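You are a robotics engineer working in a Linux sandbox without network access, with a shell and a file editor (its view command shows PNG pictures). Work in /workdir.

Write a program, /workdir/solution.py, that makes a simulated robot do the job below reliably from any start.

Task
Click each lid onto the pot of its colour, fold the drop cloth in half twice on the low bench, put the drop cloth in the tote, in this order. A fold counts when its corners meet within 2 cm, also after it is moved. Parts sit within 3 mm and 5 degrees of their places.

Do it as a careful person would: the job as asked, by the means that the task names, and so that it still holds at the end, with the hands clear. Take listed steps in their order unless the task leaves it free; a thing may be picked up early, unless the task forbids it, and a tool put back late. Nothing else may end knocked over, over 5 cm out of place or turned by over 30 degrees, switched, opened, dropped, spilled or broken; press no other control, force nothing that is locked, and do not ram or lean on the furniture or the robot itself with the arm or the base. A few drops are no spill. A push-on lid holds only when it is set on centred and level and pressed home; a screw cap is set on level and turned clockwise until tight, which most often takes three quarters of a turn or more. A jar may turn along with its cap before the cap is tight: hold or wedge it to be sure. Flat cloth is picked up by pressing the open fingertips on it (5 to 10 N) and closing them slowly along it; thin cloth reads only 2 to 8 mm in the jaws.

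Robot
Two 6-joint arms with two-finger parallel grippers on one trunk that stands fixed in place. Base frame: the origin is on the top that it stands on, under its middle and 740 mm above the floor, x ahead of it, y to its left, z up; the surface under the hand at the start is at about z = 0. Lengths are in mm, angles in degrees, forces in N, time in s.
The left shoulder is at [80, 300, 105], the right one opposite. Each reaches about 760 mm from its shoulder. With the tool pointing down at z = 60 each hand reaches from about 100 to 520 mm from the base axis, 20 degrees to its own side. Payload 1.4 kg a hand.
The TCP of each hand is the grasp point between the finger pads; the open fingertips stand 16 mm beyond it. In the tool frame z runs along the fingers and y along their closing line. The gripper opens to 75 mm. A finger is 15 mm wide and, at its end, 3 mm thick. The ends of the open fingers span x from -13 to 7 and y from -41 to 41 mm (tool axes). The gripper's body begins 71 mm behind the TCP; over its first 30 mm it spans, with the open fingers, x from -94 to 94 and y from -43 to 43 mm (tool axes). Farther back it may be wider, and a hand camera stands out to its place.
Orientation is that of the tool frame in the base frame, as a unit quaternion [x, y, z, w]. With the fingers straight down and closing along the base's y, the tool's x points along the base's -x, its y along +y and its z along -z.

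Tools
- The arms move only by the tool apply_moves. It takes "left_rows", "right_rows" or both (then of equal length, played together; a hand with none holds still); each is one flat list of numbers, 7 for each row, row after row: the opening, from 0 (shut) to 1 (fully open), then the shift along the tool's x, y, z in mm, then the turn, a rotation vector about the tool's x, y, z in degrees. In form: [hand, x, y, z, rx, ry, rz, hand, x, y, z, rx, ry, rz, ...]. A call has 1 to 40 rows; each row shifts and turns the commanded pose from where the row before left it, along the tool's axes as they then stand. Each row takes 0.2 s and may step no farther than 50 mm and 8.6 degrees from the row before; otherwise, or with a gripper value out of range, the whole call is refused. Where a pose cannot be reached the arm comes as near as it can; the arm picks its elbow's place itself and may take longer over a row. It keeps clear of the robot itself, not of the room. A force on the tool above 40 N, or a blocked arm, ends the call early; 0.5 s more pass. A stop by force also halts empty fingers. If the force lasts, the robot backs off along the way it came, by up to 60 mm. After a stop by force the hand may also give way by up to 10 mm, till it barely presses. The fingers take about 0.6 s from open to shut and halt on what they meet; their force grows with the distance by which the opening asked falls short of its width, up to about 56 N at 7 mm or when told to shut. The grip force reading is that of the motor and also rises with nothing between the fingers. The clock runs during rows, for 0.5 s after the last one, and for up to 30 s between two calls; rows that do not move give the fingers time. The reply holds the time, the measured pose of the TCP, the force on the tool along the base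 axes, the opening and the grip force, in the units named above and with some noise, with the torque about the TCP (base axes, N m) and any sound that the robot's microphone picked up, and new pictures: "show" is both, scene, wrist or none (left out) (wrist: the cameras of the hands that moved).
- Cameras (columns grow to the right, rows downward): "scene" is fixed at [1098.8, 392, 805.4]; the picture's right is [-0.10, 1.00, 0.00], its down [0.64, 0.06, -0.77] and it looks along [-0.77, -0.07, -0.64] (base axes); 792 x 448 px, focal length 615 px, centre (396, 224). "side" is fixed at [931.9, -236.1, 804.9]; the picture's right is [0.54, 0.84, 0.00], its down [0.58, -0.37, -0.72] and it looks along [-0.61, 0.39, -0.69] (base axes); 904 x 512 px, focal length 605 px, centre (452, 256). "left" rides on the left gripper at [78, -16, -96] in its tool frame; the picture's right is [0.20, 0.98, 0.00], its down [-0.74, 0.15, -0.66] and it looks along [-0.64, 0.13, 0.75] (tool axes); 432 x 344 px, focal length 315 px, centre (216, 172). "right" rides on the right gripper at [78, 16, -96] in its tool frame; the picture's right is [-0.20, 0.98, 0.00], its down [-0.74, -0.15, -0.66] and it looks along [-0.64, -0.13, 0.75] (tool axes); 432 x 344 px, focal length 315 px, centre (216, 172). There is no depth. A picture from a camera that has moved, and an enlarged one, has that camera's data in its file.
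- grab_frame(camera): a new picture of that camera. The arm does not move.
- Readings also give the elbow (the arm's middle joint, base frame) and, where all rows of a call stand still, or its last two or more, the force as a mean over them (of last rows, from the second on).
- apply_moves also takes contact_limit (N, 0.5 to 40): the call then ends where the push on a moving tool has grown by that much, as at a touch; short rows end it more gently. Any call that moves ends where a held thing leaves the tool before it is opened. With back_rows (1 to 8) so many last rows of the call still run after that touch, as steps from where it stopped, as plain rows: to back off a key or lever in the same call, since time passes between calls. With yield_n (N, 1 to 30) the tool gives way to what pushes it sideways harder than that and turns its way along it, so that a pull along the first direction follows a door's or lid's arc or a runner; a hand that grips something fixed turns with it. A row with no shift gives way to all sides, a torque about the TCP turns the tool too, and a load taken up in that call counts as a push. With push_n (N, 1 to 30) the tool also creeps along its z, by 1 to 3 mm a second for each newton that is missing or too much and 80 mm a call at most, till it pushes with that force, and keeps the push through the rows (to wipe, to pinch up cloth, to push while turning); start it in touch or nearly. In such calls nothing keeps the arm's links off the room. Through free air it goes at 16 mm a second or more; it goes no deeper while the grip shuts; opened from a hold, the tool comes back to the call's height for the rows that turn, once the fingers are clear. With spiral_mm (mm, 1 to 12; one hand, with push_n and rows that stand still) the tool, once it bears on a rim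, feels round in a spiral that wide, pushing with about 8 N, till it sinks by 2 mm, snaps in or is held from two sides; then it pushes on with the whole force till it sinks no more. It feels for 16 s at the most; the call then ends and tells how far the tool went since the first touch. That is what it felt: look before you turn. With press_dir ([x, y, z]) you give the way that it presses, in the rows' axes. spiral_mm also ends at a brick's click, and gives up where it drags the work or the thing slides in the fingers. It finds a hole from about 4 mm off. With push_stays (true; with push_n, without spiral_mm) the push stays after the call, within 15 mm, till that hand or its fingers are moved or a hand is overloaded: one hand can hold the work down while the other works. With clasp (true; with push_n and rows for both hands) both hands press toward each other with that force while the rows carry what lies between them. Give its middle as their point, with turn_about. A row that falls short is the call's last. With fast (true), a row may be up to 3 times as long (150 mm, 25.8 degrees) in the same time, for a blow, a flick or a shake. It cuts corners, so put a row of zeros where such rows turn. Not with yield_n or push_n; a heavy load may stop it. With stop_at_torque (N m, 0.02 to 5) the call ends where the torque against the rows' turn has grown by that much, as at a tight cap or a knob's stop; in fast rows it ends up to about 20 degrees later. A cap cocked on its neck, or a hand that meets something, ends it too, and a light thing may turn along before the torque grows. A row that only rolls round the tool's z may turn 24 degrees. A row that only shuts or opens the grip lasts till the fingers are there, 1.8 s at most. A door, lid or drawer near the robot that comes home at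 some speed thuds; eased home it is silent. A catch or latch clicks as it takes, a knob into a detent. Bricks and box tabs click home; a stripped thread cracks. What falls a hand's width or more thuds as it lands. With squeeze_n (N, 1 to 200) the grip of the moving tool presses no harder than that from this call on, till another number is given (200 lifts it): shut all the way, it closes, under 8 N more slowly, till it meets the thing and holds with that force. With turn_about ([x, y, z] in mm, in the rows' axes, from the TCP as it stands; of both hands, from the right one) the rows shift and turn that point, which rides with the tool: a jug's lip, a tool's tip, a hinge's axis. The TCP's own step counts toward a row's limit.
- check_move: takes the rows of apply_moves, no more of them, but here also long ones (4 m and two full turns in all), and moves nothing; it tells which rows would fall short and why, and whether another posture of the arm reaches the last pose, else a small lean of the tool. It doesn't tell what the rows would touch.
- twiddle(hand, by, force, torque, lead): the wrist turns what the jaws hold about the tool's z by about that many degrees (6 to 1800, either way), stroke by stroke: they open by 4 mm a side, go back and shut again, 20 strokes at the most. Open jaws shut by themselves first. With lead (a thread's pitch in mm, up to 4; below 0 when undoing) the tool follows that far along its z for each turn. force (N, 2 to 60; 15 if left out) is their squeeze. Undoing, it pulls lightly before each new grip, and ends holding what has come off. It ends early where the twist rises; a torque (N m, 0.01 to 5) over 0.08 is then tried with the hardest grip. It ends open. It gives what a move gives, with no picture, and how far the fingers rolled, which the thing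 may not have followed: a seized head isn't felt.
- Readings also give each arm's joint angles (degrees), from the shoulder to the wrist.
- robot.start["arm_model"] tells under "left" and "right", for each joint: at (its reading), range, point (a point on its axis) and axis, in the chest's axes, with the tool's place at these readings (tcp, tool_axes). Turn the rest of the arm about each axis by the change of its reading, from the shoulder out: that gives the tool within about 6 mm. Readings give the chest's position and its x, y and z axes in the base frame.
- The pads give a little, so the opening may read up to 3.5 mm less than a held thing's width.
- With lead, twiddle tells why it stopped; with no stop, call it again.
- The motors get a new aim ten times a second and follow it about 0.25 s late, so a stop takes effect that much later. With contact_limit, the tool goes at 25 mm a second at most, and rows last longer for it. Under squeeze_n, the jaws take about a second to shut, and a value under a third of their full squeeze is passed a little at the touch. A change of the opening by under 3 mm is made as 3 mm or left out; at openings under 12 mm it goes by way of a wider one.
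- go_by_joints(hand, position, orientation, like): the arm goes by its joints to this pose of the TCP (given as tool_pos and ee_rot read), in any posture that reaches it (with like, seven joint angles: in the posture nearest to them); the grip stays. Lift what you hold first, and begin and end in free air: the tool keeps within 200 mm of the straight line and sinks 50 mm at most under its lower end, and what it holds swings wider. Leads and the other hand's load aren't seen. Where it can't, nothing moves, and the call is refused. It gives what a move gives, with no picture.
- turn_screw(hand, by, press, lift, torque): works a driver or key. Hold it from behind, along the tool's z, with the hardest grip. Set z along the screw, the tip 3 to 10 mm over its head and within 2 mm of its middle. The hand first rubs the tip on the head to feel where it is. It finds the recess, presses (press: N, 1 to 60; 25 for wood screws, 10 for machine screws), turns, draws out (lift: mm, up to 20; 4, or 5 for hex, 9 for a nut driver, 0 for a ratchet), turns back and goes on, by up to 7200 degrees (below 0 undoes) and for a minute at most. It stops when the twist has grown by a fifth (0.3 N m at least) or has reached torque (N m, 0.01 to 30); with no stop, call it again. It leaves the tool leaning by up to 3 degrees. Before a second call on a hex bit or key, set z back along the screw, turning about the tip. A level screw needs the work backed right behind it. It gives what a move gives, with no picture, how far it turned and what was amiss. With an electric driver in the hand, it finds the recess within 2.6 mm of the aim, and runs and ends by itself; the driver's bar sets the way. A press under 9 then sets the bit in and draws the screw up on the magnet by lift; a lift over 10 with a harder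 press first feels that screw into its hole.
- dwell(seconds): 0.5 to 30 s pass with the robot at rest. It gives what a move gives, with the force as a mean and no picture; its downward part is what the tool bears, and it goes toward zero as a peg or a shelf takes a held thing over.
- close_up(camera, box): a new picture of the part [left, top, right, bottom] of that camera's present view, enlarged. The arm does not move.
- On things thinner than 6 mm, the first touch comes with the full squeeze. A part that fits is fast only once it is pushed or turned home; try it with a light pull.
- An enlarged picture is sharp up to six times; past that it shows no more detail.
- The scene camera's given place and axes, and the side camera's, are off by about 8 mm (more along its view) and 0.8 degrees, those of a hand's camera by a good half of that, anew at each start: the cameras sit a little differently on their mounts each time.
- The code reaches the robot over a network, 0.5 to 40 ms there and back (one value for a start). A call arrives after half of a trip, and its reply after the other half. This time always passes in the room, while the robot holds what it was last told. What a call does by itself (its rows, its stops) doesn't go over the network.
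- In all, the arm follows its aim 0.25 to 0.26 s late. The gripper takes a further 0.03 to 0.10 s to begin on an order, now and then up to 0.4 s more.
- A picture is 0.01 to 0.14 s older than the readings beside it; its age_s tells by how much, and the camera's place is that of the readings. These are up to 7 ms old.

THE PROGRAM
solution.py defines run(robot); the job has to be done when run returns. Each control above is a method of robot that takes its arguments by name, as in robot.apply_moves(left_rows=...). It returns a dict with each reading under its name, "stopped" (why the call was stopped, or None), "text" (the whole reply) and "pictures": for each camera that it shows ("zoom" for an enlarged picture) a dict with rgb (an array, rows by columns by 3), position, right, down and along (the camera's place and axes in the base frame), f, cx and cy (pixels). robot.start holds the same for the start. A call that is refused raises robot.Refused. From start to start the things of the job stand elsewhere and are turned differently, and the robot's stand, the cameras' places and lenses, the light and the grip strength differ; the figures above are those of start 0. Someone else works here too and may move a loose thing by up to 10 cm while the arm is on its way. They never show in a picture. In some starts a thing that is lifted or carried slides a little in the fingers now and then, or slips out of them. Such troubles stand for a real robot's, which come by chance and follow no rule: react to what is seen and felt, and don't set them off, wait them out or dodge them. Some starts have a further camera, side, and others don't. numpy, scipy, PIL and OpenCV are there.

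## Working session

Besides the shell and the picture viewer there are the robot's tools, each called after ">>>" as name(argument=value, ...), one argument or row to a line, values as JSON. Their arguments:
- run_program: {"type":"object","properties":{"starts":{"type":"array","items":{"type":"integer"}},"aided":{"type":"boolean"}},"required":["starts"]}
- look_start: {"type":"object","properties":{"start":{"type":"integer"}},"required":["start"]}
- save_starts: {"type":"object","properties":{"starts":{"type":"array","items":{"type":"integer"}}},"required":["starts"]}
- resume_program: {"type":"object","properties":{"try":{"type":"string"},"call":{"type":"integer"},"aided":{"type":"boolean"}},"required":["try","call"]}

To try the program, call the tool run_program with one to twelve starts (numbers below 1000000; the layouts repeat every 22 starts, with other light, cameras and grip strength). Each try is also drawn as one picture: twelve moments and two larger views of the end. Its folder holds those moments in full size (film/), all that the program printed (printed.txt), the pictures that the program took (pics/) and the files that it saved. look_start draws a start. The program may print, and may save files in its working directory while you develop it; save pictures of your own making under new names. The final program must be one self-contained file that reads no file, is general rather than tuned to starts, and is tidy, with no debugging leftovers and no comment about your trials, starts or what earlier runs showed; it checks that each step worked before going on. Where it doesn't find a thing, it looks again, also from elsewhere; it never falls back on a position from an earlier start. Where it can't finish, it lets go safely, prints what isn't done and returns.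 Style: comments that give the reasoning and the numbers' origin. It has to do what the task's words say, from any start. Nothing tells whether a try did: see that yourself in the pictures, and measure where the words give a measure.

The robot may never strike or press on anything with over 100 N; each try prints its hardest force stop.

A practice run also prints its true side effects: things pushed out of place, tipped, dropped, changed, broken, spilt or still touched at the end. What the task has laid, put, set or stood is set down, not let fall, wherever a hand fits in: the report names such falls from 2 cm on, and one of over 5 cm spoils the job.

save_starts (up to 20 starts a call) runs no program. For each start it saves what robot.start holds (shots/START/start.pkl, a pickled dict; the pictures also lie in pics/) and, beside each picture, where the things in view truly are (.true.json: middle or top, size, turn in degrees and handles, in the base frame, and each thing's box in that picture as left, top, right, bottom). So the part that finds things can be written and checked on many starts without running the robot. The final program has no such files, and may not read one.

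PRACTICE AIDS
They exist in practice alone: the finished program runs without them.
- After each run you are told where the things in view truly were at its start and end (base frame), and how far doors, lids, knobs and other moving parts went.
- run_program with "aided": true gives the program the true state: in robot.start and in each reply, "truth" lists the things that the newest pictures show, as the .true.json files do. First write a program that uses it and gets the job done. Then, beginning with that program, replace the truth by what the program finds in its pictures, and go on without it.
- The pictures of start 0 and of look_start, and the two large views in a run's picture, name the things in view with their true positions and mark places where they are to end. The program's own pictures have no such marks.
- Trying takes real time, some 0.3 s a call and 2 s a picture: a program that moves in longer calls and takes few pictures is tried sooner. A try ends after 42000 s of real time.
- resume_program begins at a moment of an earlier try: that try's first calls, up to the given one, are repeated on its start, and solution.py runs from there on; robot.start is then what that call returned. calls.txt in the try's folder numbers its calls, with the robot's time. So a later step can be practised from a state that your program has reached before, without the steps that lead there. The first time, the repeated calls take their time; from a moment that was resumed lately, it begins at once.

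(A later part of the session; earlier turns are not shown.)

```bash
cd /workdir; cat src/i_fold.py | head -420
```

```text
# ----------------------------------------------------------------------------
# Folding: the cloth hangs by one edge, its lower half is dragged onto the bench,
# and the hands come back over it to the lower edge.
# ----------------------------------------------------------------------------

HALF_LONG = LENGTH / 2 - 4  # the bend takes up a little
# A hanging edge digs in and rolls under, unless it is dragged for about 100 mm while it barely
# bears on the bench. The hands' way for that: ahead of where the edge comes to lie, and up from
# where it just touches.
DRAG_WAY = ((-85, 8), (115, -52))
# Round the second fold the outer layer needs about 16 mm more than the inner one. So the first
# fold sets the inner one off to the near side, and the two pairs of corners share that.
OFFSET = 12.0
# For the second fold the hands lift the far side and so drag the near one toward them, to about
# this far from where the far side lay. There the far hand reaches it.
DRAGGED = 190.0
# The hands' stops, as ahead, in from the side's ends, up and the share of their turn: from where
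# the far side lay, and then from the near one. The arc keeps the cloth taut, or it would crease
# short of its middle. The side itself stays slack, or its hem would stay flopped over.
SIDE_WAY = ((35, 30, 45, 0), (0, 30, 110, 0.1), (-30, 30, 190, 0.25))
ARC_OVER = ((-155, 30, 150, 0.45), (-105, 30, 125, 0.65))
ARC_DOWN = ((-80, 30, 98, 0.85), (-58, 28, 64, 1), (-42, 22, 40, 1))
ARC_END = ((-26, 17, 22, 1), (-26, 3, 14, 1))
# The corners have to meet within 20 mm, of which the stack's height takes some.
GAP_ALLOWED = 17.0
PATIENCE = 1700.0  # s on the robot's clock, after which the cloth gets no new attempt


def outline_fits(charts, frames, pairs):
    """For each frame, how many of these pairs of places show cloth and wood, in this order."""
    # 1 is cloth, -1 wood, 0 unseen.
    evidence = np.clip(sum(2 * chart.cloth - chart.seen for chart in charts), -1, 1)
    return sum(np.maximum(np.minimum(charts[0].at(evidence, frames(*inner)),
                                     -charts[0].at(evidence, frames(*outer))), 0)
               for inner, outer in pairs)


def fit_edge(charts, frame, width):
    """The frame near this one whose open edge and sides part cloth from wood best, or None."""
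    ahead, across, skew = grid(np.arange(-100, 171, 5), np.arange(-70, 71, 5), np.arange(-32, 33, 2) * DEG)
    frames = Frames(frame(ahead, width / 2 + across), frame.yaw + skew, frame.side)
    frames.origin = frames(0, -width / 2)
    if not charts:
        return None
    pairs = [((7, at), (-7, at)) for at in np.linspace(10, width - 10, 20)]
    pairs += [((at, side + way), (at, side - way)) for at in np.linspace(10, 100, 7)
              for side, way in ((0, 7), (width, -7))]
    fits = outline_fits(charts, frames, pairs)
    fits -= np.abs(across) / 60  # with no side in view, the cloth is where it was meant to be
    near = fits > fits.max() - 1
    note('fit', fits.max(), near.sum(), frames.origin[near].mean(0), frames.origin[near].std(0), frames.yaw[near].mean() / DEG)
    if fits.max() < 8:
        return None
    return Frames(frames.origin[near].mean(0), frames.yaw[near].mean(), frame.side)


class Folder(Spreader):
    doubts = 0  # how often a stack's top corner did not show

    # A frame's origin is the far hand's corner of an edge; the rest of the cloth lies ahead.

    def inward(self, arm, frame):
        """The bisector of the edge's corner on this arm's side."""
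        return frame.yaw + (1 if arm is self.far else -1) * frame.side * np.pi / 4

    def corner_of(self, arm, frame, width):
        return Corner(frame(0, width * (arm is self.near)), self.inward(arm, frame))

    def frame_of(self, corners):
        """The frame whose edge runs between these two corners, and that edge's length."""
        far, near, side = corners[self.far].place, corners[self.near].place, self.near.side
        return Frames(at_height(far, 0), heading(near - far) - side * np.pi / 2, side), norm(near - far)

    def side_of(self, frame):
        """The frame of the far side of the cloth that is folded once."""
        return Frames(frame(HALF_LONG), frame.yaw + frame.side * np.pi / 2, frame.side)

    def fence(self, arm, frame, span):
        """The way from this hand to the other one on an edge."""
        return frame(0, span if arm is self.far else -span) - frame(0)

    def strain_at_corner(self, arm, frames, width, pinch, **options):
        corner = self.corner_of(arm, frames, width)
        return self.strain_at_bench(arm, pinch.place(corner), corner.inward + pinch.yaw, spread=15,
                                    opening=pinch.opening, alone=True, **options)[0]

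    def strain_at_edge(self, frames):
        return sum(self.strain_at_corner(arm, frames, WIDTH, nip(1, frames.side), both_ways=True,
                                         fence=self.fence(arm, frames, SHORT)) for arm in self.arms)

    def strain_at_end(self, frames):
        """At the end of the second fold the far arm is stretched and its wrist wound up, and the
        near arm is cramped."""
        side = self.side_of(frames)
        far, near = ((side(DRAGGED - 17, across) - arm.base)[..., :2]
                     for arm, across in ((self.far, 17), (self.near, HALF_LONG - 17)))
        roll = np.abs(wrap(heading(far) - frames.yaw + frames.side * np.pi / 4)) / DEG
        return (shortfall(-norm(far), -600, -750) / 8 + shortfall(norm(near), 260, 195) / 8
                + shortfall(-roll, -100, -150) / 4)

    def strain_of_both_folds(self, frames):
        side = self.side_of(frames)
        return self.strain_at_edge(frames) + self.strain_at_end(frames) + sum(
            self.strain_at_corner(arm, side, HALF_LONG, nip(2, -side.side)) for arm in self.arms)

    def plan_fold(self):
        """The frame in which the cloth's lower edge is to lie."""
        def lying(f):
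            # No finger comes to the fold's near end, so that may lie right at the bench's edge.
            rooms = [np.min([self.room(f(ahead, share * WIDTH), 45 * share) for share in np.linspace(0, 1, 4)], 0)
                     for ahead in (DRAG_WAY[0][0], -10, LENGTH / 4, LENGTH / 2)]
            return self.strain_at_end(f) + shortfall(rooms[0], 30, -5) / 5 + sum(
                shortfall(room, 50, 12) / 5 + shortfall(room, 25, 12) for room in rooms[1:])

        def holding(f):
            # If it must be, a hand begins its drag a little late.
            return sum(self.strain_aloft(arm, f(0.54 * LONG, across, 0.45 * LONG))
                       + np.minimum(*(self.strain_aloft(arm, f(DRAG_WAY[0][0] + late, across, LONG - 20)) + late / 2
                                      for late in (0, 30)))
                       for arm, across in ((self.far, 22), (self.near, WIDTH - 22)))

        def folding(f):
            return sum(self.strain_of_both_folds(Frames(f(ahead), f.yaw, f.side))
                       for ahead in (-10, 15)) / 2 - self.strain_at_end(f)

        return cheapest(self.frames(np.arange(-45, 46, 5), 10), lying, holding, folding)

    def carry_edge(self, frame, width, span, stops, sags=(0, 0), **options):
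        """Takes the held edge through these places (ahead, up); each hand lower by its sag."""
        ways = {arm: [frame(ahead, (width + side * span) / 2, up - sag) for ahead, up in stops]
                for arm, side, sag in zip((self.far, self.near), (-1, 1), sags)}
        self.carry(ways, **options)

    def look_back(self, arm, frame, width):
        """The hand turns about its fingertips till its camera sees the lower edge."""
        yaw, lean, swing = grid(np.arange(60, 151, 10), np.arange(-30, 46, 10), np.arange(-45, 46, 10))
        inward = np.sign(self.inward(arm, frame) - frame.yaw)
        tools = tool_axes(frame.yaw + inward * yaw * DEG, lean * DEG, swing * DEG)
        q, mount = arm.for_tip(arm.tip, tools), self.mounts[arm]
        edge = frame(*grid(np.array([-40, 20, 80]), np.linspace(-30, width + 30, 9)))
        seen = (edge - arm.tip) @ tools @ mount.tool.T + mount.tcp + mount.tool @ TIP
        # The shut fingers hide a wedge below their tips.
        across, down = np.moveaxis(mount.pixel(seen) - mount.pixel(mount.tcp + mount.tool @ TIP), -1, 0)
        share = (mount.shows(seen, 8) & (np.abs(across) > 0.6 * down + 15)).mean(1)
        cost = (30 * (1 - share) + yaw / 30 + np.hypot(lean, swing) / 20
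                + shortfall(arm.room_in_joints(q) / DEG, 12, 5)
                + shortfall(self.gap_between(arm, q), 40, 20) / 4)
        best = cost.argmin()
        note('look back', arm.name, cost[best], share[best], yaw[best], lean[best], swing[best])
        if np.isfinite(cost[best]) and share[best] > 0.15:
            _, axes = pose_line(arm.pose, (arm.pose[0], tools[best]))
            path = arm.for_tip(arm.tip, axes)
            self.follow({arm: path if arm.room_in_joints(path).min() > 0 else joint_line(arm.q, q[best])})
            return self.hand_shot(arm)
        return None

    def lay_lower_half(self, frame, width, span, hang, sags, wishes):
        """Gives the frame in which the lower edge has come to lie, if it shows."""
        (back, high), (ahead, low) = DRAG_WAY
        self.carry_edge(frame, width, span, [(back, hang + 30)], sags, wishes=wishes, speed=180,
                        rest=2, ease=GENTLY)
        see(self, 'hang')
        self.carry_edge(frame, width, span, [(back + 3, hang + high), (ahead, hang + low),
                                             (0.55 * hang, 0.5 * hang)], sags, speed=130)
        shots = [self.look_back(arm, frame, width) for arm in (self.far, self.near)]
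        charts = [self.chart(shot, frame(50, width / 2), width / 2 + 130, 2.5) for shot in shots if shot]
        see(self, 'half')
        return fit_edge(charts, frame, width)

    def left_behind(self, arm, corner):
        """Raises a pinch, inward so that it draws at nothing, and looks whether a lower layer
        still lies there."""
        inward = along(corner.inward)
        self.carry({arm: [arm.tip + 30 * UP + 45 * inward]}, speed=80)
        chart = self.chart(self.hand_shot(arm), corner.place, 70, 1.0)
        offsets, eye = chart.places - corner.place, chart.shot.place
        wedge = offsets @ inward > np.abs(offsets @ np.cross(UP, inward)) - 8
        # The held tips stick out of the jaws by up to 25 mm. Lines of sight beyond that are clear.
        passing = chart.places + (eye - chart.places) * arm.tip[2] / eye[2]
        wedge &= (passing - arm.tip) @ inward < -28
        note('behind', chart.cloth[wedge].sum(), 'of', chart.seen[wedge].sum())
        return chart.cloth[wedge].sum() > 100

    def take_stack(self, arm, corner, pinch, layered=False, **options):
        """Pinches all the layers at a corner that lies about there. Gives the corner as seen.
        Several layers read over 2 mm in the jaws."""
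        for _ in range(5):
            tool, chart = self.approach(arm, corner, pinch, **options)
            seen = chart.stack(corner, 40)
            if not seen:
                self.set_jaws({arm: JAW})
                shot = self.look_at(arm, corner.place, corner.inward, self.drapes(50))
                corner = shot and self.chart(shot, corner.place, 170).stack(corner, 105) or corner
            elif norm(seen.place - corner.place) > 25:
                corner = seen
            elif self.close_on(arm, seen, pinch, tool):
                if not layered or arm.opening > 2 and not self.left_behind(arm, seen):
                    return seen
                self.set_down_on({arm: seen})
                corner = seen
        raise Trouble("a corner of the cloth is not to be had")

    def find_lower_corners(self, frame, width, span):
        """The hands creep back toward the lower edge till their cameras have its corners."""
        found = {}
        for ahead, up in ((60, 50), (35, 30), (15, 25)):
            self.carry_edge(frame, width, span, [(ahead, up)], speed=80)
            for arm in self.arms:
                expected = self.corner_of(arm, frame, width)
                corner = self.chart(self.hand_shot(arm), expected.place, 90, 0.75).stack(expected, 45)
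                note('lower', arm.name, expected.place, corner)
                if corner and corner.hemmed:
                    found[arm] = corner
            if len(found) == 2:
                break
        return found

    def span_of(self, width):
        """The hands' distance when they hold an edge of this width."""
        return width - sum(arm.hold.inset[0] for arm in self.arms)

    def double_over(self, frame, width, strain, both_ways=False):
        """Brings the held edge over the lower one. Gives that one's corners, if they lie flat
        and where the strain of what follows is low."""
        arms, span, hang = (self.far, self.near), self.span_of(width), LONG - 11
        wishes = {arm: self.plan_touch(arm, frame(25, (width + side * span) / 2),
                                       self.inward(arm, frame) + arm.hold.yaw, alone=True, both_ways=both_ways,
                                       fence=self.fence(arm, frame, span))
                  for arm, side in zip(arms, (-1, 1))}
        aimed, lower, least = frame, {}, strain(frame)[0]
        sags = np.zeros(2)  # how much lower each hand must go
        for attempt in range(7):
            if self.near.tip[2] < 300:
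                self.carry_edge(aimed, width, span - 15, [(60, 120), (130, 0.75 * hang), (20, hang + 30)],
                                wishes=wishes, speed=180)
            laid = self.lay_lower_half(aimed, width, span, hang, sags, wishes)
            if not laid:
                continue
            if max(norm(laid(0, at) - frame(0, at)) for at in (0, width)) < 50 + 10 * attempt:
                # Held cloth hangs straight down, so the hands must stay lower than they are
                # ahead, or the bend rolls too far.
                laid.origin = laid(0, OFFSET)
                self.carry_edge(laid, width, span, [(0.5 * hang, 0.45 * hang), (0.3 * hang, 0.26 * hang)],
                                speed=130)
                lower = self.find_lower_corners(laid, width, span)
                if len(lower) == 2:
                    laid = self.frame_of(lower)[0]
                    note('strain', strain(laid)[0], 'planned', least)
                    if strain(laid)[0] < least + 10 * (1 + attempt):
                        return lower
            # A side that hangs short touches late, and so lands too far ahead.
            ahead, across = np.transpose([frame.measure(laid(0, at)) - [0, at] for at in (0, width)])
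            note('laid', ahead, across, 'sags', sags)
            # It lands 2 mm farther back for each mm of sag, and a tilt swings it sideways.
            change = np.clip(sags + 0.45 * ahead, -45, 85) - sags
            sags = sags + change
            aimed = Frames(aimed(0, -across.mean() - 1.5 * (change[0] - change[1])), frame.yaw, frame.side)
        # A hold that is twisted after all folds its side of the cloth over.
        for arm in arms:
            arm.hold.fit &= arm in lower
        return None

    def change_ends(self, lower):
        """The hands put their worn holds down and nip the lower corners. Gives their distance."""
        frame, width = self.frame_of(lower)
        self.carry_edge(frame, width, self.span_of(width), [(130, 80), (145, 30)], speed=130)
        self.let_go(self.arms, 45)
        see(self, 'put')
        self.pat(lower)
        taken = {arm: self.take_stack(arm, lower[arm], nip(1, frame.side), spread=15, both_ways=True,
                                      fence=self.fence(arm, frame, width - 20))
                 for arm in (self.far, self.near)}
        for arm in self.arms:
            arm.hold.neat = arm.hold.fit = True
        see(self, 'nipped')
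        return self.frame_of(taken)[1]

    def set_down_on(self, lower, shift=0.0):
        """Lets the held corners go onto these, which the last of the way may draw along."""
        def tips(up):
            return {arm: c.place + turn(2, c.inward) @ arm.hold.inset + shift + up * UP
                    for arm, c in lower.items()}

        self.carry({arm: [tip] for arm, tip in tips(18).items()}, speed=50, rest=1)
        for arm, corner in lower.items():
            lower[arm] = self.chart(self.hand_shot(arm), corner.place, 80, 0.75).stack(corner, 22) or corner
            see(self, 'near', arm, lower[arm], False)
        self.carry({arm: [tip] for arm, tip in tips(9).items()}, speed=50, rest=1)
        for arm, tip in tips(7).items():
            self.settle(arm, tip, 2, 3)
            note('placed', arm.name, arm.tip - tip, 'yaw off', wrap(yaw_of(arm.pose[1]) - lower[arm].inward - arm.hold.yaw) / DEG, 'inset', arm.hold.inset, 'lower', lower[arm], 'clear', self.clearance(arm, arm.q, touch=30))
            see(self, 'placed', arm, lower[arm])
        see(self, 'placed')
        self.let_go(list(lower), 45)

    def pat(self, corners):
        """A pinch leaves its corner curled up. The hands stroke it outward and down."""
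        def move(speed, *stops):
            self.carry({arm: [c.place + inset * along(c.inward) + up * UP for inset, up in stops]
                        for arm, c in corners.items()}, speed=speed, rest=1)

        self.set_jaws({arm: 14 for arm in corners}, 2)
        move(90, (46, 40), (44, 19))
        move(40, (20, 10), (14, 3))
        for arm in corners:
            self.bear(arm, -6 * UP)
            note('pat', arm.name, (arm.tip - corners[arm].place) @ turn(2, corners[arm].inward), self.reply[arm.name + '_force'])
            self.bear(arm, 0 * UP, 2)
        move(90, (12, 20), (12, 45))
        self.set_jaws({arm: 45 for arm in corners})

    # -- checking the corners ---------------------------------------------------

    def measure_stack(self, arm, corner, layers):
        """A stack's corner as seen from above, with its top layer's if that shows."""
        self.set_jaws({arm: JAW})
        for distance, reach in ((220, 45), (340, 110), (220, 45)):
            shot = self.look_at(arm, corner.place + 20 * along(corner.inward), corner.inward,
                                self.drapes(35), distance)
            seen = shot and self.chart(shot, corner.place, reach + 80).stack(corner, reach)
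            corner = seen or corner
            if seen and distance < 300:
                shot = self.enlarge(shot, box_corners(corner.place + 35 * along(corner.inward), [70, 70, 5]))
                chart = self.chart(shot, corner.place, 110, 0.5, layers * LAYER - 1)
                corner = chart.stack(corner, 15) or corner
                corner.top = chart.top_corner(corner)
                see(self, 'measured %s' % (None if corner.top is None else corner.top @ turn(2, corner.inward)), arm, corner, False)
                break
        return corner

    def check_stack(self, arm, corner, layers, allowed):
        """A top corner that seems short may only be curled up, so it is stroked flat and
        measured again."""
        corner = self.measure_stack(arm, corner, layers)
        if corner.gap > allowed:
            with suppress(Trouble):
                arm.wish = self.approach(arm, corner, scoop(20), **ANY_SCOOP)[0]
                self.pat({arm: corner})
                corner = self.measure_stack(arm, corner, layers)
        # A top corner that does not show is likely turned over, unless the pictures never show it.
        self.doubts += corner.top is None
        if corner.gap > allowed and (corner.top is not None or self.doubts <= 3):
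            self.begin_anew("the cloth's corners do not meet")
        return corner

    def begin_anew(self, why):
        """Gives up an attempt that has gone badly, if there is time for some more."""
        if self.reply["clock"] < 0.7 * PATIENCE:
            raise Trouble(why)

    def fold_once(self):
        """Gives the two pairs of open corners."""
        if self.stowed:
            self.take_out()
        frame = self.plan_fold()
        for _ in range(3):
            self.take_short_edge()
            save(self, 'short')
            lower = self.double_over(frame, WIDTH, self.strain_at_edge, both_ways=True)
            if lower:
                width = self.change_ends(lower)
                save(self, 'nipped', width=width, frame=frame)
                lower = self.double_over(frame, width, self.strain_of_both_folds)
            if lower:
                break
        else:
            raise Trouble("the cloth's lower edge does not lie flat")
        self.set_down_on(lower, frame(0, OFFSET) - frame(0))
        see(self, 'folded')
        self.pat(lower)
        see(self, 'patted')
        self.carry({arm: [at_height(arm.tip, 110)] for arm in self.arms})
        self.among(self.drapes(50), lambda: self.park(lower[self.far].place[None], [self.far]))
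        for arm in (self.near, self.far):
            lower[arm] = self.check_stack(self.near, lower[arm], 2, 22)
        save(self, 'once', lower=lower)
        return lower

    # -- the second fold ------------------------------------------------------

    def upright(self, arm, tip, yaw, last, beside=None, fence=None):
        """The posture for the fingertips at this place and about this yaw that tilts the hand
        least, and keeps off the other arm's posture or behind a fence."""
        off, tilt, way = grid(np.arange(-45, 46, 15), np.arange(0, 61, 6), np.arange(0, 360, 20))
        tools = (from_rotvec(np.cross(along(way * DEG), UP) * tilt[:, None] * DEG)
                 @ tool_axes(yaw + off * DEG))
        # Out of reach, the hand stays short of the place.
        for short in (0, 15, 30, 45, 60):
            q = arm.for_tip(tip - short * unit(at_height(tip - arm.base, 0)), tools)
            cost = (np.abs(off) / 5 + tilt / 8 + shortfall(arm.room_in_joints(q) / DEG, 14, 5) / 2
                    + np.nan_to_num(norm(q - last)) / (30 * DEG))
            if fence is not None:
                cost += shortfall(norm(fence) - self.bulge(arm, tools, fence, 10), 90, 40) / 8
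            good = np.isfinite(cost)
            q, cost = q[good], cost[good]
            if good.any():
                cost += shortfall(self.clearance(arm, q, 30, touch=30), 20, 5) / 3
                if beside is not None:
                    cost += shortfall(self.gap_between(arm, q, beside), 35, 5) / 3
            if np.isfinite(cost).any():
                return q[cost.argmin()]
        raise Trouble(f"the {arm.name} hand finds no room over the cloth")

    def turn_over(self, side, stops, speed=100):
        """Takes the held side through its stops: the far and the near hand's places, and how much
        of the turn is done. A nip stays untwisted if its hand makes a quarter turn on the way."""
        far, near = self.far, self.near
        postures = {arm: [arm.q] for arm in (far, near)}
        for far_tip, near_tip, turned in stops:
            yaws = {arm: self.inward(arm, side) + 2 * turned * (side.yaw - self.inward(arm, side))
                    - side.side * np.pi / 2 for arm in postures}
            postures[far].append(self.upright(far, far_tip, yaws[far], postures[far][-1],
                                              fence=near_tip - far_tip))
            postures[near].append(self.upright(near, near_tip, yaws[near], postures[near][-1],
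                                               beside=postures[far][-1]))
        paths = {arm: through(postures[arm], 10) for arm in postures}
        note('turn', stops[-1], 'gap', self.gap_between(far, paths[far], paths[near]).min(), [np.arccos(-a.forward(paths[a][9::10])[1][:, 2, 2]) / DEG for a in paths])
        if not self.follow(paths, speed, rest=1):
```

```bash
cd /workdir; sed -n 420,500p src/i_fold.py; cat src/z_run.py; cat src/g_chart.py
```

```text
        if not self.follow(paths, speed, rest=1):
            raise Trouble(f"the cloth was not carried through: {self.stop}")

    def turn_side(self, side, stops):
        """The same for stops that are given from the side's frame."""
        self.turn_over(side, [(side(ahead, inset, up), side(ahead, HALF_LONG - inset, up), turned)
                              for ahead, inset, up, turned in stops])

    def take_side(self, side, top):
        """Nips the far side's two corners: the open ones first, since the other pinch draws at
        the cloth and could part them. Gives the side's frame as seen."""
        far, near, pinch = self.far, self.near, nip(2, -side.side)
        corners = {arm: self.corner_of(arm, side, HALF_LONG) for arm in self.arms}
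        between = nip(2, -side.side, 0 if top is None else 0.6 * top)
        corners[near] = self.take_stack(near, corners[near], between, layered=True, spread=15)
        place = pinch.place(corners[far])
        tool = self.plan_touch(far, place, corners[far].inward + pinch.yaw, spread=15,
                               opening=pinch.opening, alone=True)
        aside = self.upright(near, near.tip, yaw_of(near.pose[1]), near.q,
                             beside=far.for_tip(place + 20 * UP, tool))
        self.follow({near: joint_line(near.q, aside)}, 80)
        corners[far] = self.take_stack(far, corners[far], pinch, spread=15)
        side, width = self.frame_of(corners)
        return Frames(side(0, (width - HALF_LONG) / 2), side.yaw, side.side)

    def find_stacks(self, side):
        """The hands creep down their arc while their cameras find the lower side's corners."""
        edge, found = Frames(side(DRAGGED), side.yaw + np.pi, -side.side), {}
        for stop in ARC_DOWN:
            self.turn_side(Frames(edge.origin, side.yaw, side.side), [stop])
            for arm in self.arms:
                expected = self.corner_of(arm, edge, HALF_LONG)
                seen = self.chart(self.hand_shot(arm), expected.place, 110, 1.0).stack(expected, 45)
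                if seen:
                    found[arm] = seen
            if found:
                edge.origin = edge.origin + np.mean([
                    corner.place - self.corner_of(arm, edge, HALF_LONG).place for arm, corner in found.items()], 0)
            see(self, 'creep')
        return {arm: found.get(arm) or self.corner_of(arm, edge, HALF_LONG) for arm in self.arms}

    def fold_again(self, lower):
        side = self.take_side(self.side_of(self.frame_of(lower)[0]), lower[self.far].top)
        see(self, 'side')
        self.turn_side(side, SIDE_WAY)
        see(self, 'dragged')
        self.turn_side(Frames(side(DRAGGED), side.yaw, side.side), ARC_OVER)
        return self.end_fold(side)

    def end_fold(self, side):
        far, near = self.far, self.near
        lower = self.find_stacks(side)
        # The open corners matter most, so the hands go by them.
        edge, width = self.frame_of(lower)
        edge.origin = edge(0, width - HALF_LONG)
        self.turn_side(edge, ARC_END)
        ahead, inset, up, _ = ARC_END[-1]
        tips = {far: edge(ahead, inset, up - 2), near: edge(ahead, HALF_LONG - inset, up - 2)}
        for arm, tip in tips.items():
            self.settle(arm, tip, 2, 3)
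            note('placed', arm.name, arm.tip - tip, 'yaw off', wrap(yaw_of(arm.pose[1]) - lower[arm].inward) / DEG, 'level', np.arcsin(arm.pose[1][2, 1]) / DEG)
        see(self, 'placed')
        self.lift_off(self.arms)
        see(self, 'folded')
        self.pat({near: lower[near]})
        self.carry({arm: [at_height(arm.tip, 110)] for arm in self.arms})
        self.among(self.drapes(50), lambda: self.park(lower[far].place[None], [far]))
        see(self, 'squared')
        lower[near] = self.check_stack(near, lower[near], 4, GAP_ALLOWED)
        save(self, 'twice', lower=lower)
        return lower

    def lift_off(self, arms):
        """Opens the jaws just enough for the cloth to drop out, and draws the hands straight up."""
        self.set_jaws({arm: 20 for arm in arms}, 2)
        for arm in arms:
            arm.hold = None
            arm.wish = arm.pose[1]
        self.carry({arm: [arm.tip + 45 * UP] for arm in arms}, speed=80)
        self.set_jaws({arm: 45 for arm in arms})


# ----------------------------------------------------------------------------
# The job
# ----------------------------------------------------------------------------

def put_cloth_away(worker):
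    """Gives what could not be done. After a setback the cloth is taken up as it lies."""
    for attempt in itertools.count(1):
        try:
            if not any(arm.hold for arm in worker.arms):
                worker.look_for_tote()
            return worker.stow(worker.fold_again(worker.fold_once()))
        except SETBACKS as trouble:
            note('TROUBLE', trouble, '' if isinstance(trouble, Trouble) else traceback.format_exc())
            see(worker, 'trouble')
            last = worker.reply["clock"] > PATIENCE or attempt > 60
            with suppress(*SETBACKS):
                worker.regroup(last)
            if last:
                return [f"the cloth is not folded and stowed: {trouble}"]


def run(robot):
    worker = Stower(robot)
    worker.survey()
    undone = worker.fit_lids()
    save(worker, 'lids')
    undone += put_cloth_away(worker)
    print("Not done: " + "; ".join(undone) if undone else "Done.")


# ----------------------------------------------------------------------------
# Seeing the cloth on the bench
# ----------------------------------------------------------------------------

HEM = 9.0  # a dark stitch line runs this far inside each edge


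class Corner:
    """A corner of the cloth's outline; inward is the heading of its bisector. So much of each
    edge as blunt tells is missing next to the apex, where the tip is tucked under."""

    def __init__(self, place, inward, blunt=0.0):
        self.place, self.inward, self.blunt = at_height(place, 1.0), inward, blunt
        self.angle = 90 * DEG
        self.straight = 0.0  # the share of the worse edge that lies on a line
        self.hems = np.zeros(2)  # how dark the stitch lines are, right and left
        self.top = None  # in a stack, the way from the apex to the top layer's

    def edge(self, side):
        """The way along the right (-1) or left (1) edge, and the way out over it."""
        way = self.inward + side * self.angle / 2
        return along(way), along(way + side * np.pi / 2)

    @property
    def gap(self):
        return np.inf if self.top is None else norm(self.top)

    @property
    def square(self):
        return abs(self.angle - 90 * DEG) < 14 * DEG and self.straight > 0.6

    @property
    def hemmed(self):
        """Only a true corner that lies about flat shows the stitch line along both edges."""
        return self.hems.min() > 0.013

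    @property
    def flat(self):
        return self.hemmed and 55 < self.angle / DEG < 117 and self.straight > 0.25

    @property
    def likely(self):
        """Worth a closer look; from afar the stitches are faint."""
        return self.flat or self.square and (self.hems.min() > 0.005 or self.hems.max() > 0.02)

    def __repr__(self):
        return '%s(%s in %.0f angle %.0f straight %.2f hems %s)' % ('Blunt' if self.blunt else 'Corner', self.place[:2], self.inward / DEG, self.angle / DEG, self.straight, self.hems * 100)


class Chart:
    """A square of the bench as seen from above, drawn from one picture."""

    def __init__(self, shot, centre, half, room, step=1.0, z=1.0, on_blue=False):
        self.shot, self.step = shot, step
        count = len(np.arange(-half, half + 1, step))
        self.places = square_round(centre, half, step, z).reshape(count, count, 3)
        # Things up to the pots' and the tote's height may stand in the line of sight.
        way = shot.place - self.places
        self.seen = shot.sees(self.places)
        for up in (0, 30, 62):
            self.seen &= room(self.places + way * up / way[..., 2:]) > 4
        blur = max(0.6, 0.5 * step / shot.mm_per_pixel(centre))
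        rgb = cv2.GaussianBlur(shot.rgb.astype(np.float32), (0, 0), blur)
        red, self.light, blue = (np.log(shot.sample(rgb[..., c], self.places) + 6) for c in range(3))
        # Cloth that faces up is about 0.25 paler than the wood. The weight of red is the one
        # at which the warm sun and its shadows cancel.
        self.pale = blue - 0.75 * red
        self.pale -= self.level_of_wood()
        if on_blue:
            self.pale = 0.25 * (1 - shot.sample(shot.scores["blue"], self.places))
        self.cloth = np.clip((self.pale - 0.05) / 0.12, 0, 1) * self.seen

    def level_of_wood(self):
        """A plane through the commonest low values; sheen and lens shade tilt it."""
        if self.seen.sum() < 200:
            return 0.0
        offsets = (self.places - self.places.mean((0, 1)))[..., :2] / 100
        terms = np.dstack([offsets, np.ones(self.seen.shape)])
        level = np.percentile(self.pale[self.seen], 30)
        for _ in range(5):
            wood = self.seen & (np.abs(self.pale - level) < 0.08)
            a = terms[wood]
            level = terms @ np.linalg.solve(a.T @ a + np.diag([0.03, 0.03, 1e-6]) * (len(a) + 1),
                                            a.T @ self.pale[wood])
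        return level

    def at(self, image, points):
        index = (np.asarray(points) - self.places[0, 0]) / self.step
        return map_coordinates(image, [index[..., 0], index[..., 1]], float, order=1)

    def corner_fits(self, places, headings, lengths):
        """How well right angles at these places, facing these ways, part cloth from wood. An
        edge counts as far as both its sides are in view; 12 mm of it give a fit of 0.7."""
        fits = []
        for way in headings:
            sides = []
            for side in (-1, 1):
                ahead, out = Corner(UP, way).edge(side)
                edge = places[:, None] + lengths[:, None] * ahead
                inner, outer = edge - 3.5 * out, edge + 4 * out
                seen = self.at(self.seen, inner) * self.at(self.seen, outer)
                steps = (self.at(self.cloth, inner) - self.at(self.cloth, outer)) * seen
                beyond = places[:, None] + np.arange(-9, 4, 4)[:, None] * ahead + 4 * out
                sides.append(steps.sum(1) / (seen.sum(1) + 1.2) - 0.3 * self.at(self.cloth, beyond).mean(1))
            fits.append(np.minimum(*sides))
        return np.array(fits)

    def stack(self, expected, reach):
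        """The outline's corner where several layers lie on each other, or None."""
        places = square_round(expected.place, reach, max(1.5, reach / 35), 1.0)
        headings = expected.inward + np.arange(-21, 22, 3) * DEG
        fits = self.corner_fits(places, headings, np.arange(7, 56, 4))
        way, k = np.nonzero(fits > fits.max() - 0.06)
        close = norm(places[k] - places[fits.max(0).argmax()]) < 12
        corner = Corner(places[k[close]].mean(0), headings[way[close]].mean())
        corner.hems = np.array([self.stitches(corner, side) for side in (-1, 1)])
        note('stack', fits.max(), corner, 'expected', expected.place)
        return corner if fits.max() > 0.5 else None

    def top_corner(self, outline):
        """The way from a stack's apex to its top layer's corner, or None if that is turned over
        or far off. Of all the dark lines there, its two stitch lines are the innermost."""
        steps = np.arange(0, 95, 0.5)
        right, left = (Corner(UP, outline.inward).edge(side)[0] for side in (-1, 1))
        apart = max(2.0, 2.2 * self.shot.mm_per_pixel(outline.place))
        fits = []
        for ahead, across in ((right, left), (left, right)):
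            points = outline.place + steps[:, None, None] * ahead + steps[:, None] * across
            middle, *sides = (self.at(self.light, points + k * apart * across) for k in (0, -1, 1))
            dark = np.clip((np.minimum(*sides) - middle) / 0.03 - 0.3, 0, 1) * self.at(self.seen, points)
            # How well a wavy line runs on from each place, over the next 20 mm or so.
            fit = np.zeros_like(dark)
            for k in range(len(steps) - 2, -1, -1):
                fit[k] = 0.975 * maximum_filter1d(fit[k + 1], 1 + k % 2 * 2) + 0.025 * dark[k]
            fits.append(fit)
        fit = np.minimum(fits[0], fits[1].T)
        peaks = (fit >= cv2.dilate(fit, np.ones((13, 13)))) & (fit > 0.46)
        note('top fit', fit.max(), fit[peaks] * 100)
        if not peaks.any():
            return None
        return (steps[max(np.argwhere(peaks), key=sum)] - HEM) @ [right, left]

    def best_fits(self, apexes, headings, blunt):
        """The four best corners with their apex in this mask."""
        every = max(1, round((2 + blunt / 20) / self.step))
        places = self.places[::every, ::every][apexes[::every, ::every]]
        fits = self.corner_fits(places, headings, blunt + np.arange(7, 40, 4))
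        found = []
        while fits.size and fits.max() > 0.45 and len(found) < 4:
            way, k = np.unravel_index(fits.argmax(), fits.shape)
            found.append(self.refine(Corner(places[k], headings[way], blunt)))
            fits[:, norm(places - places[k]) < 22] = 0
        return found

    def corners(self, near, reach, inward, spread):
        """The corners within reach of a place that face about this way, the best first."""
        cloth = (self.cloth > 0.5).astype(np.uint8)
        rim = cv2.morphologyEx(cloth, cv2.MORPH_GRADIENT, np.ones((5, 5), np.uint8)) > 0
        outside = np.minimum(cv2.distanceTransform(1 - cloth, cv2.DIST_L2, 3), 99) * self.step
        within = self.seen & (norm((self.places - near)[..., :2]) < reach)
        headings = inward + np.arange(-spread, spread + DEG, 8 * DEG)
        found = self.best_fits(within & rim, headings, 0)
        for corner in self.best_fits(within & (outside > 4) & (outside < 24), headings, 22):
            corner.place += (self.at(outside, corner.place[None]) - 3) * along(corner.inward)
            if corner.flat and corner.square and all(norm(corner.place - other.place) > 25
                                                     for other in found if other.flat):
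                found.append(corner)
        return sorted(found, key=lambda c: (c.flat, c.square), reverse=True)

    def refine(self, corner):
        """Lays the corner's two edges on the steepest steps from cloth to wood."""
        lengths = corner.blunt + np.arange(5, 46, 1.5)
        for reach in (6, 3):
            steps = np.arange(-reach - 2, reach + 2.1, 0.5)
            lines, shares = [], []
            for side in (-1, 1):
                ahead, out = corner.edge(side)
                points = corner.place + lengths[:, None, None] * ahead + steps[:, None] * out
                pale = self.at(self.pale, points)
                drop = pale[:, :-6] - pale[:, 6:]
                found = steps[3:-3][drop.argmax(1)]
                seen = self.at(self.seen, points).min(1) > 0.9
                sharp = seen & (drop.max(1) > 0.06)
                weights, line = sharp.astype(float), np.zeros(2)
                terms = np.c_[np.ones(len(lengths)), lengths / 25]
                for _ in range(4):
                    weighted = terms.T * weights
                    line = np.linalg.solve(weighted @ terms + 0.02 * np.eye(2), weighted @ found)
                    weights = sharp / (1 + (found - terms @ line) ** 2)
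                shares.append((weights > 0.35).sum() / max(seen.sum(), 14))
                lines.append((corner.place + line[0] * out, unit(ahead + line[1] / 25 * out)))
            (a, right), (b, left) = lines
            shift = np.linalg.solve(np.c_[right[:2], -left[:2]], (b - a)[:2])[0]
            corner.place, corner.inward = a + shift * right, heading(right + left)
            corner.angle, corner.straight = np.arccos(right @ left), min(shares)
        corner.hems = np.array([self.stitches(corner, side) for side in (-1, 1)])
        return corner

    def stitches(self, corner, side):
        """How much darker than its two sides the best wavy line just inside an edge is."""
        ahead, out = corner.edge(side)
        points = (corner.place + (0.7 * corner.blunt + np.arange(13, 47, 1.5))[:, None, None] * ahead
                  - (HEM + np.arange(-5, 6.1, 0.5))[:, None] * out)
        apart = max(2.0, 2.2 * self.shot.mm_per_pixel(corner.place)) * out
        middle, *sides = (self.at(self.light, points + k * apart) for k in (0, -1, 1))
        seen = self.at(self.seen, points).min(1) > 0.9
        # Clipped, so that a short, dark crease does not pass for a line.
        sums = np.zeros(points.shape[1])
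        for darkness in np.clip(np.minimum(*sides) - middle, -0.02, 0.03)[seen]:
            sums = darkness + maximum_filter1d(sums, 3)
        return sums.max() / max(seen.sum(), 12)

    def disc(self, radius):
        return cv2.getStructuringElement(cv2.MORPH_ELLIPSE, (2 * round(radius / self.step) + 1,) * 2)

    def silhouette(self):
        """Where crumpled cloth hides the wood, and where that can be told. Its shaded sides
        are not pale, but sharp edges enclose them. The wood's grain runs along y."""
        smooth = cv2.GaussianBlur(self.pale, (0, 0), 1.5 / self.step)
        slope_x, slope_y = np.gradient(smooth, self.step)
        slope = np.hypot(0.5 * slope_x, slope_y)
        sure = cv2.erode(self.seen.astype(np.uint8), self.disc(5)) > 0
        grain = np.median(slope[sure]) if sure.any() else 0
        mask = sure & ((slope > max(0.012, 5 * grain)) | (smooth > 0.13))
        mask = cv2.morphologyEx(mask.astype(np.uint8), cv2.MORPH_CLOSE, self.disc(6))
        mask = cv2.erode(binary_fill_holes(mask).astype(np.uint8), self.disc(2))
        return cv2.morphologyEx(mask, cv2.MORPH_OPEN, self.disc(4)), sure


def cloth_places(charts):
    """The largest patch that most of these charts show as cloth. What stands high above the
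    bench falls on other places in each view, and is voted out."""
    masks, sure = np.array([chart.silhouette() for chart in charts]).swapaxes(0, 1)
    cloth = (masks & sure).sum(0) > 0.6 * sure.sum(0)
    labels = cv2.connectedComponents(cv2.dilate(cloth.astype(np.uint8), charts[0].disc(8)))[1]
    largest = np.bincount(labels[cloth], minlength=1).argmax()
    return charts[0].places[cloth & (labels == largest)]
```

```bash
cd /workdir; sed -n 1,300p src/h_spread.py
```

```text
# ----------------------------------------------------------------------------
# Spreading the crumpled cloth: getting the two corners of a short edge in hand
# ----------------------------------------------------------------------------

LENGTH, WIDTH = 500.0, 350.0  # the cloth's sides
LAYER = 2.7  # what a layer of it adds to a loose stack
LONG, SHORT = LENGTH - 20, WIDTH - 20  # what is left of them between two pinches
DIAGONAL = np.hypot(LONG, SHORT)
# A hanging corner tucks itself under unless it is dragged from its first touch: the hands go
# 1.6 times as far ahead as they sink. These are the ends of their way: ahead of where the corner
# comes to lie, and up from where it just touches the bench.
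FLAP_WAY = ((-100, 32), (125, -108))
GENTLY = (3, 6)  # easing out over a whole swing of the cloth leaves it hanging still
ALOFT = 540.0  # held this high, a long edge hangs clear of the pots
# How a hand may face where only the hold matters.
ANY_SCOOP, ANY_NIP = {"spread": 45, "both_ways": True}, {"spread": 25, "both_ways": True}


class Pinch:
    """A way to pinch a corner. The middle of the open fingertips comes down at inset along its
    bisector; let go, the corner comes to lie at held from them. Before the jaws shut, the outer
    fingertip alone may sweep inward."""

    def __init__(self, inset, opening, held, yaw=0.0, tilt=0.0, shift=0.0, sweep=0.0):
        self.inset, self.opening, self.held = inset, opening, held
        self.yaw, self.tilt, self.shift, self.sweep = yaw, tilt, shift, sweep

    def place(self, corner):
        return corner.place + self.inset * along(corner.inward) + self.shift

    def tilted(self, tool, corner):
        return from_rotvec(np.cross(along(corner.inward), UP) * self.tilt) @ tool


def scoop(inset, yaw=0.0):
    """The fingertips stand on the bench to both sides of the corner. That gets all that lies
    there, but can crush a single corner for good."""
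    return Pinch(inset, 2 * inset + 17, inset, yaw)


def nip(layers, side, shift=0.0):
    """One fingertip stands on the cloth, 32 mm in and higher by its thickness; the other pushes
    the corner up to it. Such a corner drops flat again. On two layers the inner one has to
    stand still, or it would shift the top layer."""
    return Pinch(11.5, 41, 16 + 3 * layers, side * 90 * DEG, layers * 2 * DEG, shift, 28 * (layers - 1))


class Hold:
    """How a hand has pinched a corner, relative to the corner's bisector. A pinch cannot turn
    over, so only one of the corner's edges can run to the other hand without a twist. The hold
    is fit if that one is known to be the short edge."""

    def __init__(self, arm, corner, pinch):
        self.neat, self.fit = corner.flat, False
        self.inset = np.array([pinch.held, (arm.tip - corner.place) @ along(corner.inward + np.pi / 2), 0])
        self.yaw = wrap(yaw_of(arm.pose[1]) - corner.inward)
        self.setbacks = 0


class Frames:
    """Places on the bench with a way ahead; across runs from the far arm's side to the near
    arm's. Indexing picks some of them."""

    def __init__(self, origin, yaw, side):
        self.origin, self.yaw, self.side = origin, yaw, side

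    def __getitem__(self, index):
        return Frames(self.origin[index], self.yaw[index], self.side)

    def __call__(self, ahead, across=0.0, up=0.0):
        ahead, across, up = (np.asarray(length)[..., None] for length in (ahead, across, up))
        return (self.origin + ahead * along(self.yaw)
                + across * self.side * along(self.yaw + np.pi / 2) + up * UP)

    def measure(self, place):
        """How far ahead and across a place lies."""
        return ((place - self.origin) @ turn(2, self.yaw))[:2] * [1, self.side]


def cheapest(frames, rough, finer, finest):
    """The frame with the least sum of three costs. Each thins out the field for the next,
    dearer one; the last takes it a thousand at a time."""
    total = rough(frames)
    frames, total = frames[np.isfinite(total)], total[np.isfinite(total)]
    total = total + finer(frames)
    order, least, best = np.argsort(total), np.inf, None
    for first in range(0, len(order), 1000):
        part = order[first:first + 1000]
        if total[part[0]] + 4 >= least:
            break
        costs = total[part] + finest(frames[part])
        if costs.min() < least:
            least, best = costs.min(), frames[part[costs.argmin()]]
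    if not best:
        raise Trouble("the arms find no room for the cloth")
    note('frame', best.origin, best.yaw / DEG, 'cost', least)
    return best


def outermost(places, way):
    """The tip of a patch of cloth in this direction, taken as a corner."""
    tip = places[(places @ way).argmax()]
    near = places[norm(places - tip) < 35]
    return Corner(tip, heading(unit(near.mean(0) - tip) - 0.4 * way))


class Spreader(Hands):
    # The cloth is worked on between board and tote. The arm next to that place is called the
    # near one; the far one only just gets there.
    @cached_property
    def middle(self):
        return at_height((self.board + self.tote.place) / 2, 0)

    @cached_property
    def near(self):
        return min(self.arms, key=lambda arm: norm(arm.base - self.middle))

    @property
    def far(self):
        return self.other(self.near)

    @property
    def stower(self):
        return min(self.arms, key=lambda arm: norm(arm.base - self.tote.place))

    def look_for_tote(self):
        """Looks where the tote was seen, or else over the whole bench."""
        for anew in (not self.tote, True):
            around = densest(self.fixed_shots(), ("blue",), 90) if anew else self.tote.place
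            self.among([Layer(100)], lambda: self.park(square_round(around, 150, 100, 30)))
            if self.find_tote(around):
                return
        raise Trouble("the tote is not in sight")

    def frames(self, yaws, step=20.0):
        x, y, yaw = grid(np.arange(130, 620, step), self.middle[1] + np.arange(-400, 401, step),
                         yaws * DEG)
        return Frames(np.c_[x, y, 0 * x], yaw, self.near.side)

    def chart(self, shot, centre, half=150, step=1.25, z=1.0):
        keep(self, shot)
        return Chart(shot, at_height(centre, 0), half, self.room, step,
                     z + Tote.FLOOR * self.stowed, self.stowed)

    def drapes(self, height):
        return [Layer(height)] + [Drape(arm.tip) for arm in self.arms if arm.hold]

    # -- taking hold and letting go -------------------------------------------

    def approach(self, arm, corner, pinch, **options):
        """Brings the open fingers over a corner. Gives their attitude and the close view."""
        place = pinch.place(corner)
        tool = self.plan_touch(arm, place, corner.inward + pinch.yaw, opening=pinch.opening, **options)
        self.set_jaws({arm: pinch.opening}, 2)
        hover = place + 42 * tool[:, 2] / tool[2, 2]  # back along the fingers, the corner stays in view
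        self.among(self.drapes(35), lambda: self.travel(arm, arm.for_tip(hover, tool)))
        return tool, self.chart(self.hand_shot(arm), corner.place, 80, 0.75)

    def close_on(self, arm, corner, pinch, tool):
        note('pinch', arm.name, corner, 'yaw', yaw_of(tool) / DEG, 'lean', np.arccos(-tool[2, 2]) / DEG)
        place, tool = pinch.place(corner), pinch.tilted(tool, corner)
        if (self.room_for_fingers(place, tool, arm.opening) > 8 and self.press_on(arm, place, tool, 7)
                and self.shut_on_cloth(arm, 7, pinch.sweep * along(corner.inward))):
            arm.hold = Hold(arm, corner, pinch)
            see(self, 'shut', arm, corner)
        else:
            self.let_go([arm])
        return arm.hold is not None

    def take_end(self, arm, end):
        """Pinches an end of the cloth, whatever its shape; after a miss, farther in."""
        if end.flat and self.try_corner(arm, end):
            return
        for deeper in (0, 25):
            tool, chart = self.approach(arm, end, scoop(20), **ANY_SCOOP)
            seen = self.find_end(chart, end.place, end.inward, 30)
            if seen and (seen.flat or not end.flat):
                end = seen
            if deeper:
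                end = Corner(end.place + deeper * along(end.inward), end.inward)
            if self.close_on(arm, end, scoop(20), tool):
                return
        raise Trouble("the fingers missed the cloth")

    def try_corner(self, arm, corner):
        """Nips a corner if it looks right from close by too. Gives it, or None."""
        pinch = nip(1, self.near.side * (1 if arm is self.near else -1))
        for _ in range(2):
            try:
                tool, chart = self.approach(arm, corner, pinch, **ANY_NIP)
            except Trouble as trouble:
                note('no approach', corner, trouble)
                return None
            corners = chart.corners(corner.place, 30, corner.inward, 32 * DEG)
            note('close', corners)
            close = next((c for c in corners if c.flat or c.square and corner.flat), None)
            close = close or corner.flat and chart.stack(corner, 25)
            if not close:
                return None
            corner = close
            if self.close_on(arm, corner, pinch, tool):
                arm.hold.neat = True
                return corner
        return None

    def take_corner(self, arm, places, wanted=None):
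        """Looks at these places in turn, and pinches the first flat corner that is wanted, or
        else another."""
        def candidates():
            others = []
            for place in places:
                self.set_jaws({arm: JAW})
                shot = self.look_at(arm, place, heading(place - arm.base), self.drapes(70), 300)
                corners = self.chart(shot, place, 180).corners(place, 160, 0, np.pi) if shot else []
                note('corners', arm.name, place, corners)
                for corner in corners:
                    if corner.likely and (not wanted or wanted(corner)):
                        yield corner
                    elif corner.likely:
                        others.append(corner)
            yield from sorted(others, key=lambda corner: not corner.flat)

        tried = []
        for corner in candidates():
            if all(norm(corner.place - old.place) > 25 or corner.flat > old.flat for old in tried):
                tried.append(corner)
                taken = self.try_corner(arm, corner)
                if taken:
                    return taken
        return None

    def let_go(self, arms, height=110):
        self.set_jaws({arm: 45 for arm in arms})
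        for arm in arms:
            arm.hold, arm.dropped = None, arm.tip
        self.carry({arm: [arm.tip + 15 * UP, at_height(arm.tip, max(arm.tip[2] + 20, height))]
                    for arm in arms}, speed=120)

    def put_down(self, arm):
        """Lowers what this hand holds onto free bench, and lets go."""
        other = self.other(arm)
        if not other.hold:
            self.among(self.drapes(100), lambda: self.park(at_height(arm.tip, 0)[None], [other]))
        places = self.frames(np.zeros(1)).origin
        cost = (norm(places - at_height(arm.tip, 0)) / 40
                + shortfall(self.room(places), 60 + arm.tip[2] / 4, 20) / 8)
        for up in (50, min(arm.tip[2], 450)):
            cost += self.strain_aloft(arm, places + up * UP)
        if other.hold:
            cost += shortfall(norm((places - other.tip)[:, :2]), 280, 0) / 10
        for _ in range(3):
            place = places[cost.argmin()]
            cost += 20 * (norm(places - place) < 80)
            if arm.opening < 0.4 or arm.tip[2] < 70 and self.room(arm.tip) > 0:
                break
            with suppress(Trouble):
                high = max(arm.tip[2], 110)
                self.carry({arm: [at_height(arm.tip, high), at_height(place, high), place + 50 * UP]})
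        with suppress(Trouble):
            self.let_go([arm])

    def regroup(self, last):
        """After a setback the better hold, if it is a true corner, is kept for the next attempt."""
        for arm in self.arms:
            if arm.opening < 0.4:
                arm.hold = None
        holders = [arm for arm in (self.near, self.far) if arm.hold]
        for arm in sorted(holders, key=lambda arm: (arm.hold.fit, arm.hold.neat)):
            arm.hold.setbacks += 1
            if last or self.other(arm).hold or not arm.hold.neat or arm.hold.setbacks > 2:
                self.put_down(arm)

    # -- the cloth as it lies ---------------------------------------------------

    def find_cloth(self):
        """The places on the bench that the cloth covers."""
        field = square_round(self.middle, 300, 60, 0)
        self.among([Layer(100)], lambda: self.park(field[self.room(field) > 0]))
        shots = self.fixed_shots(box_corners(self.middle + 30 * UP, [300, 400, 30]))
        places = cloth_places([self.chart(shot, self.middle, 440, 3) for shot in shots])
        centre = places.mean(0) if len(places) > 200 else self.middle
        radial = heading(centre - self.near.base)
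        self.set_jaws({self.near: JAW})
        shots += [self.look_at(self.near, centre, radial + off * DEG, [Layer(100)], 460)
                  for off in (-60, 60)]
        return cloth_places([self.chart(shot, centre, 340, 2.5) for shot in shots if shot])

    def ends_for(self, arm, places):
        """The ends of this patch of cloth that the hand can take, the best first, with their
        costs. A thin end that sticks out is likely a single layer close to a corner."""
        centre, options = places.mean(0), []
        for way in RING[::2]:
            end = outermost(places, way)
            place = end.place + 20 * along(end.inward)
            # Behind the heap an end may be only its top; the end last held has led nowhere.
            cost = ((norm(places - end.place) < 70).sum() / 40 - norm(end.place - centre) / 20
                    + 3 * way @ unit(centre - arm.base) + shortfall(self.room(place), 40, 15)
                    + shortfall(norm(end.place - arm.dropped), 130, 0) / 3
```

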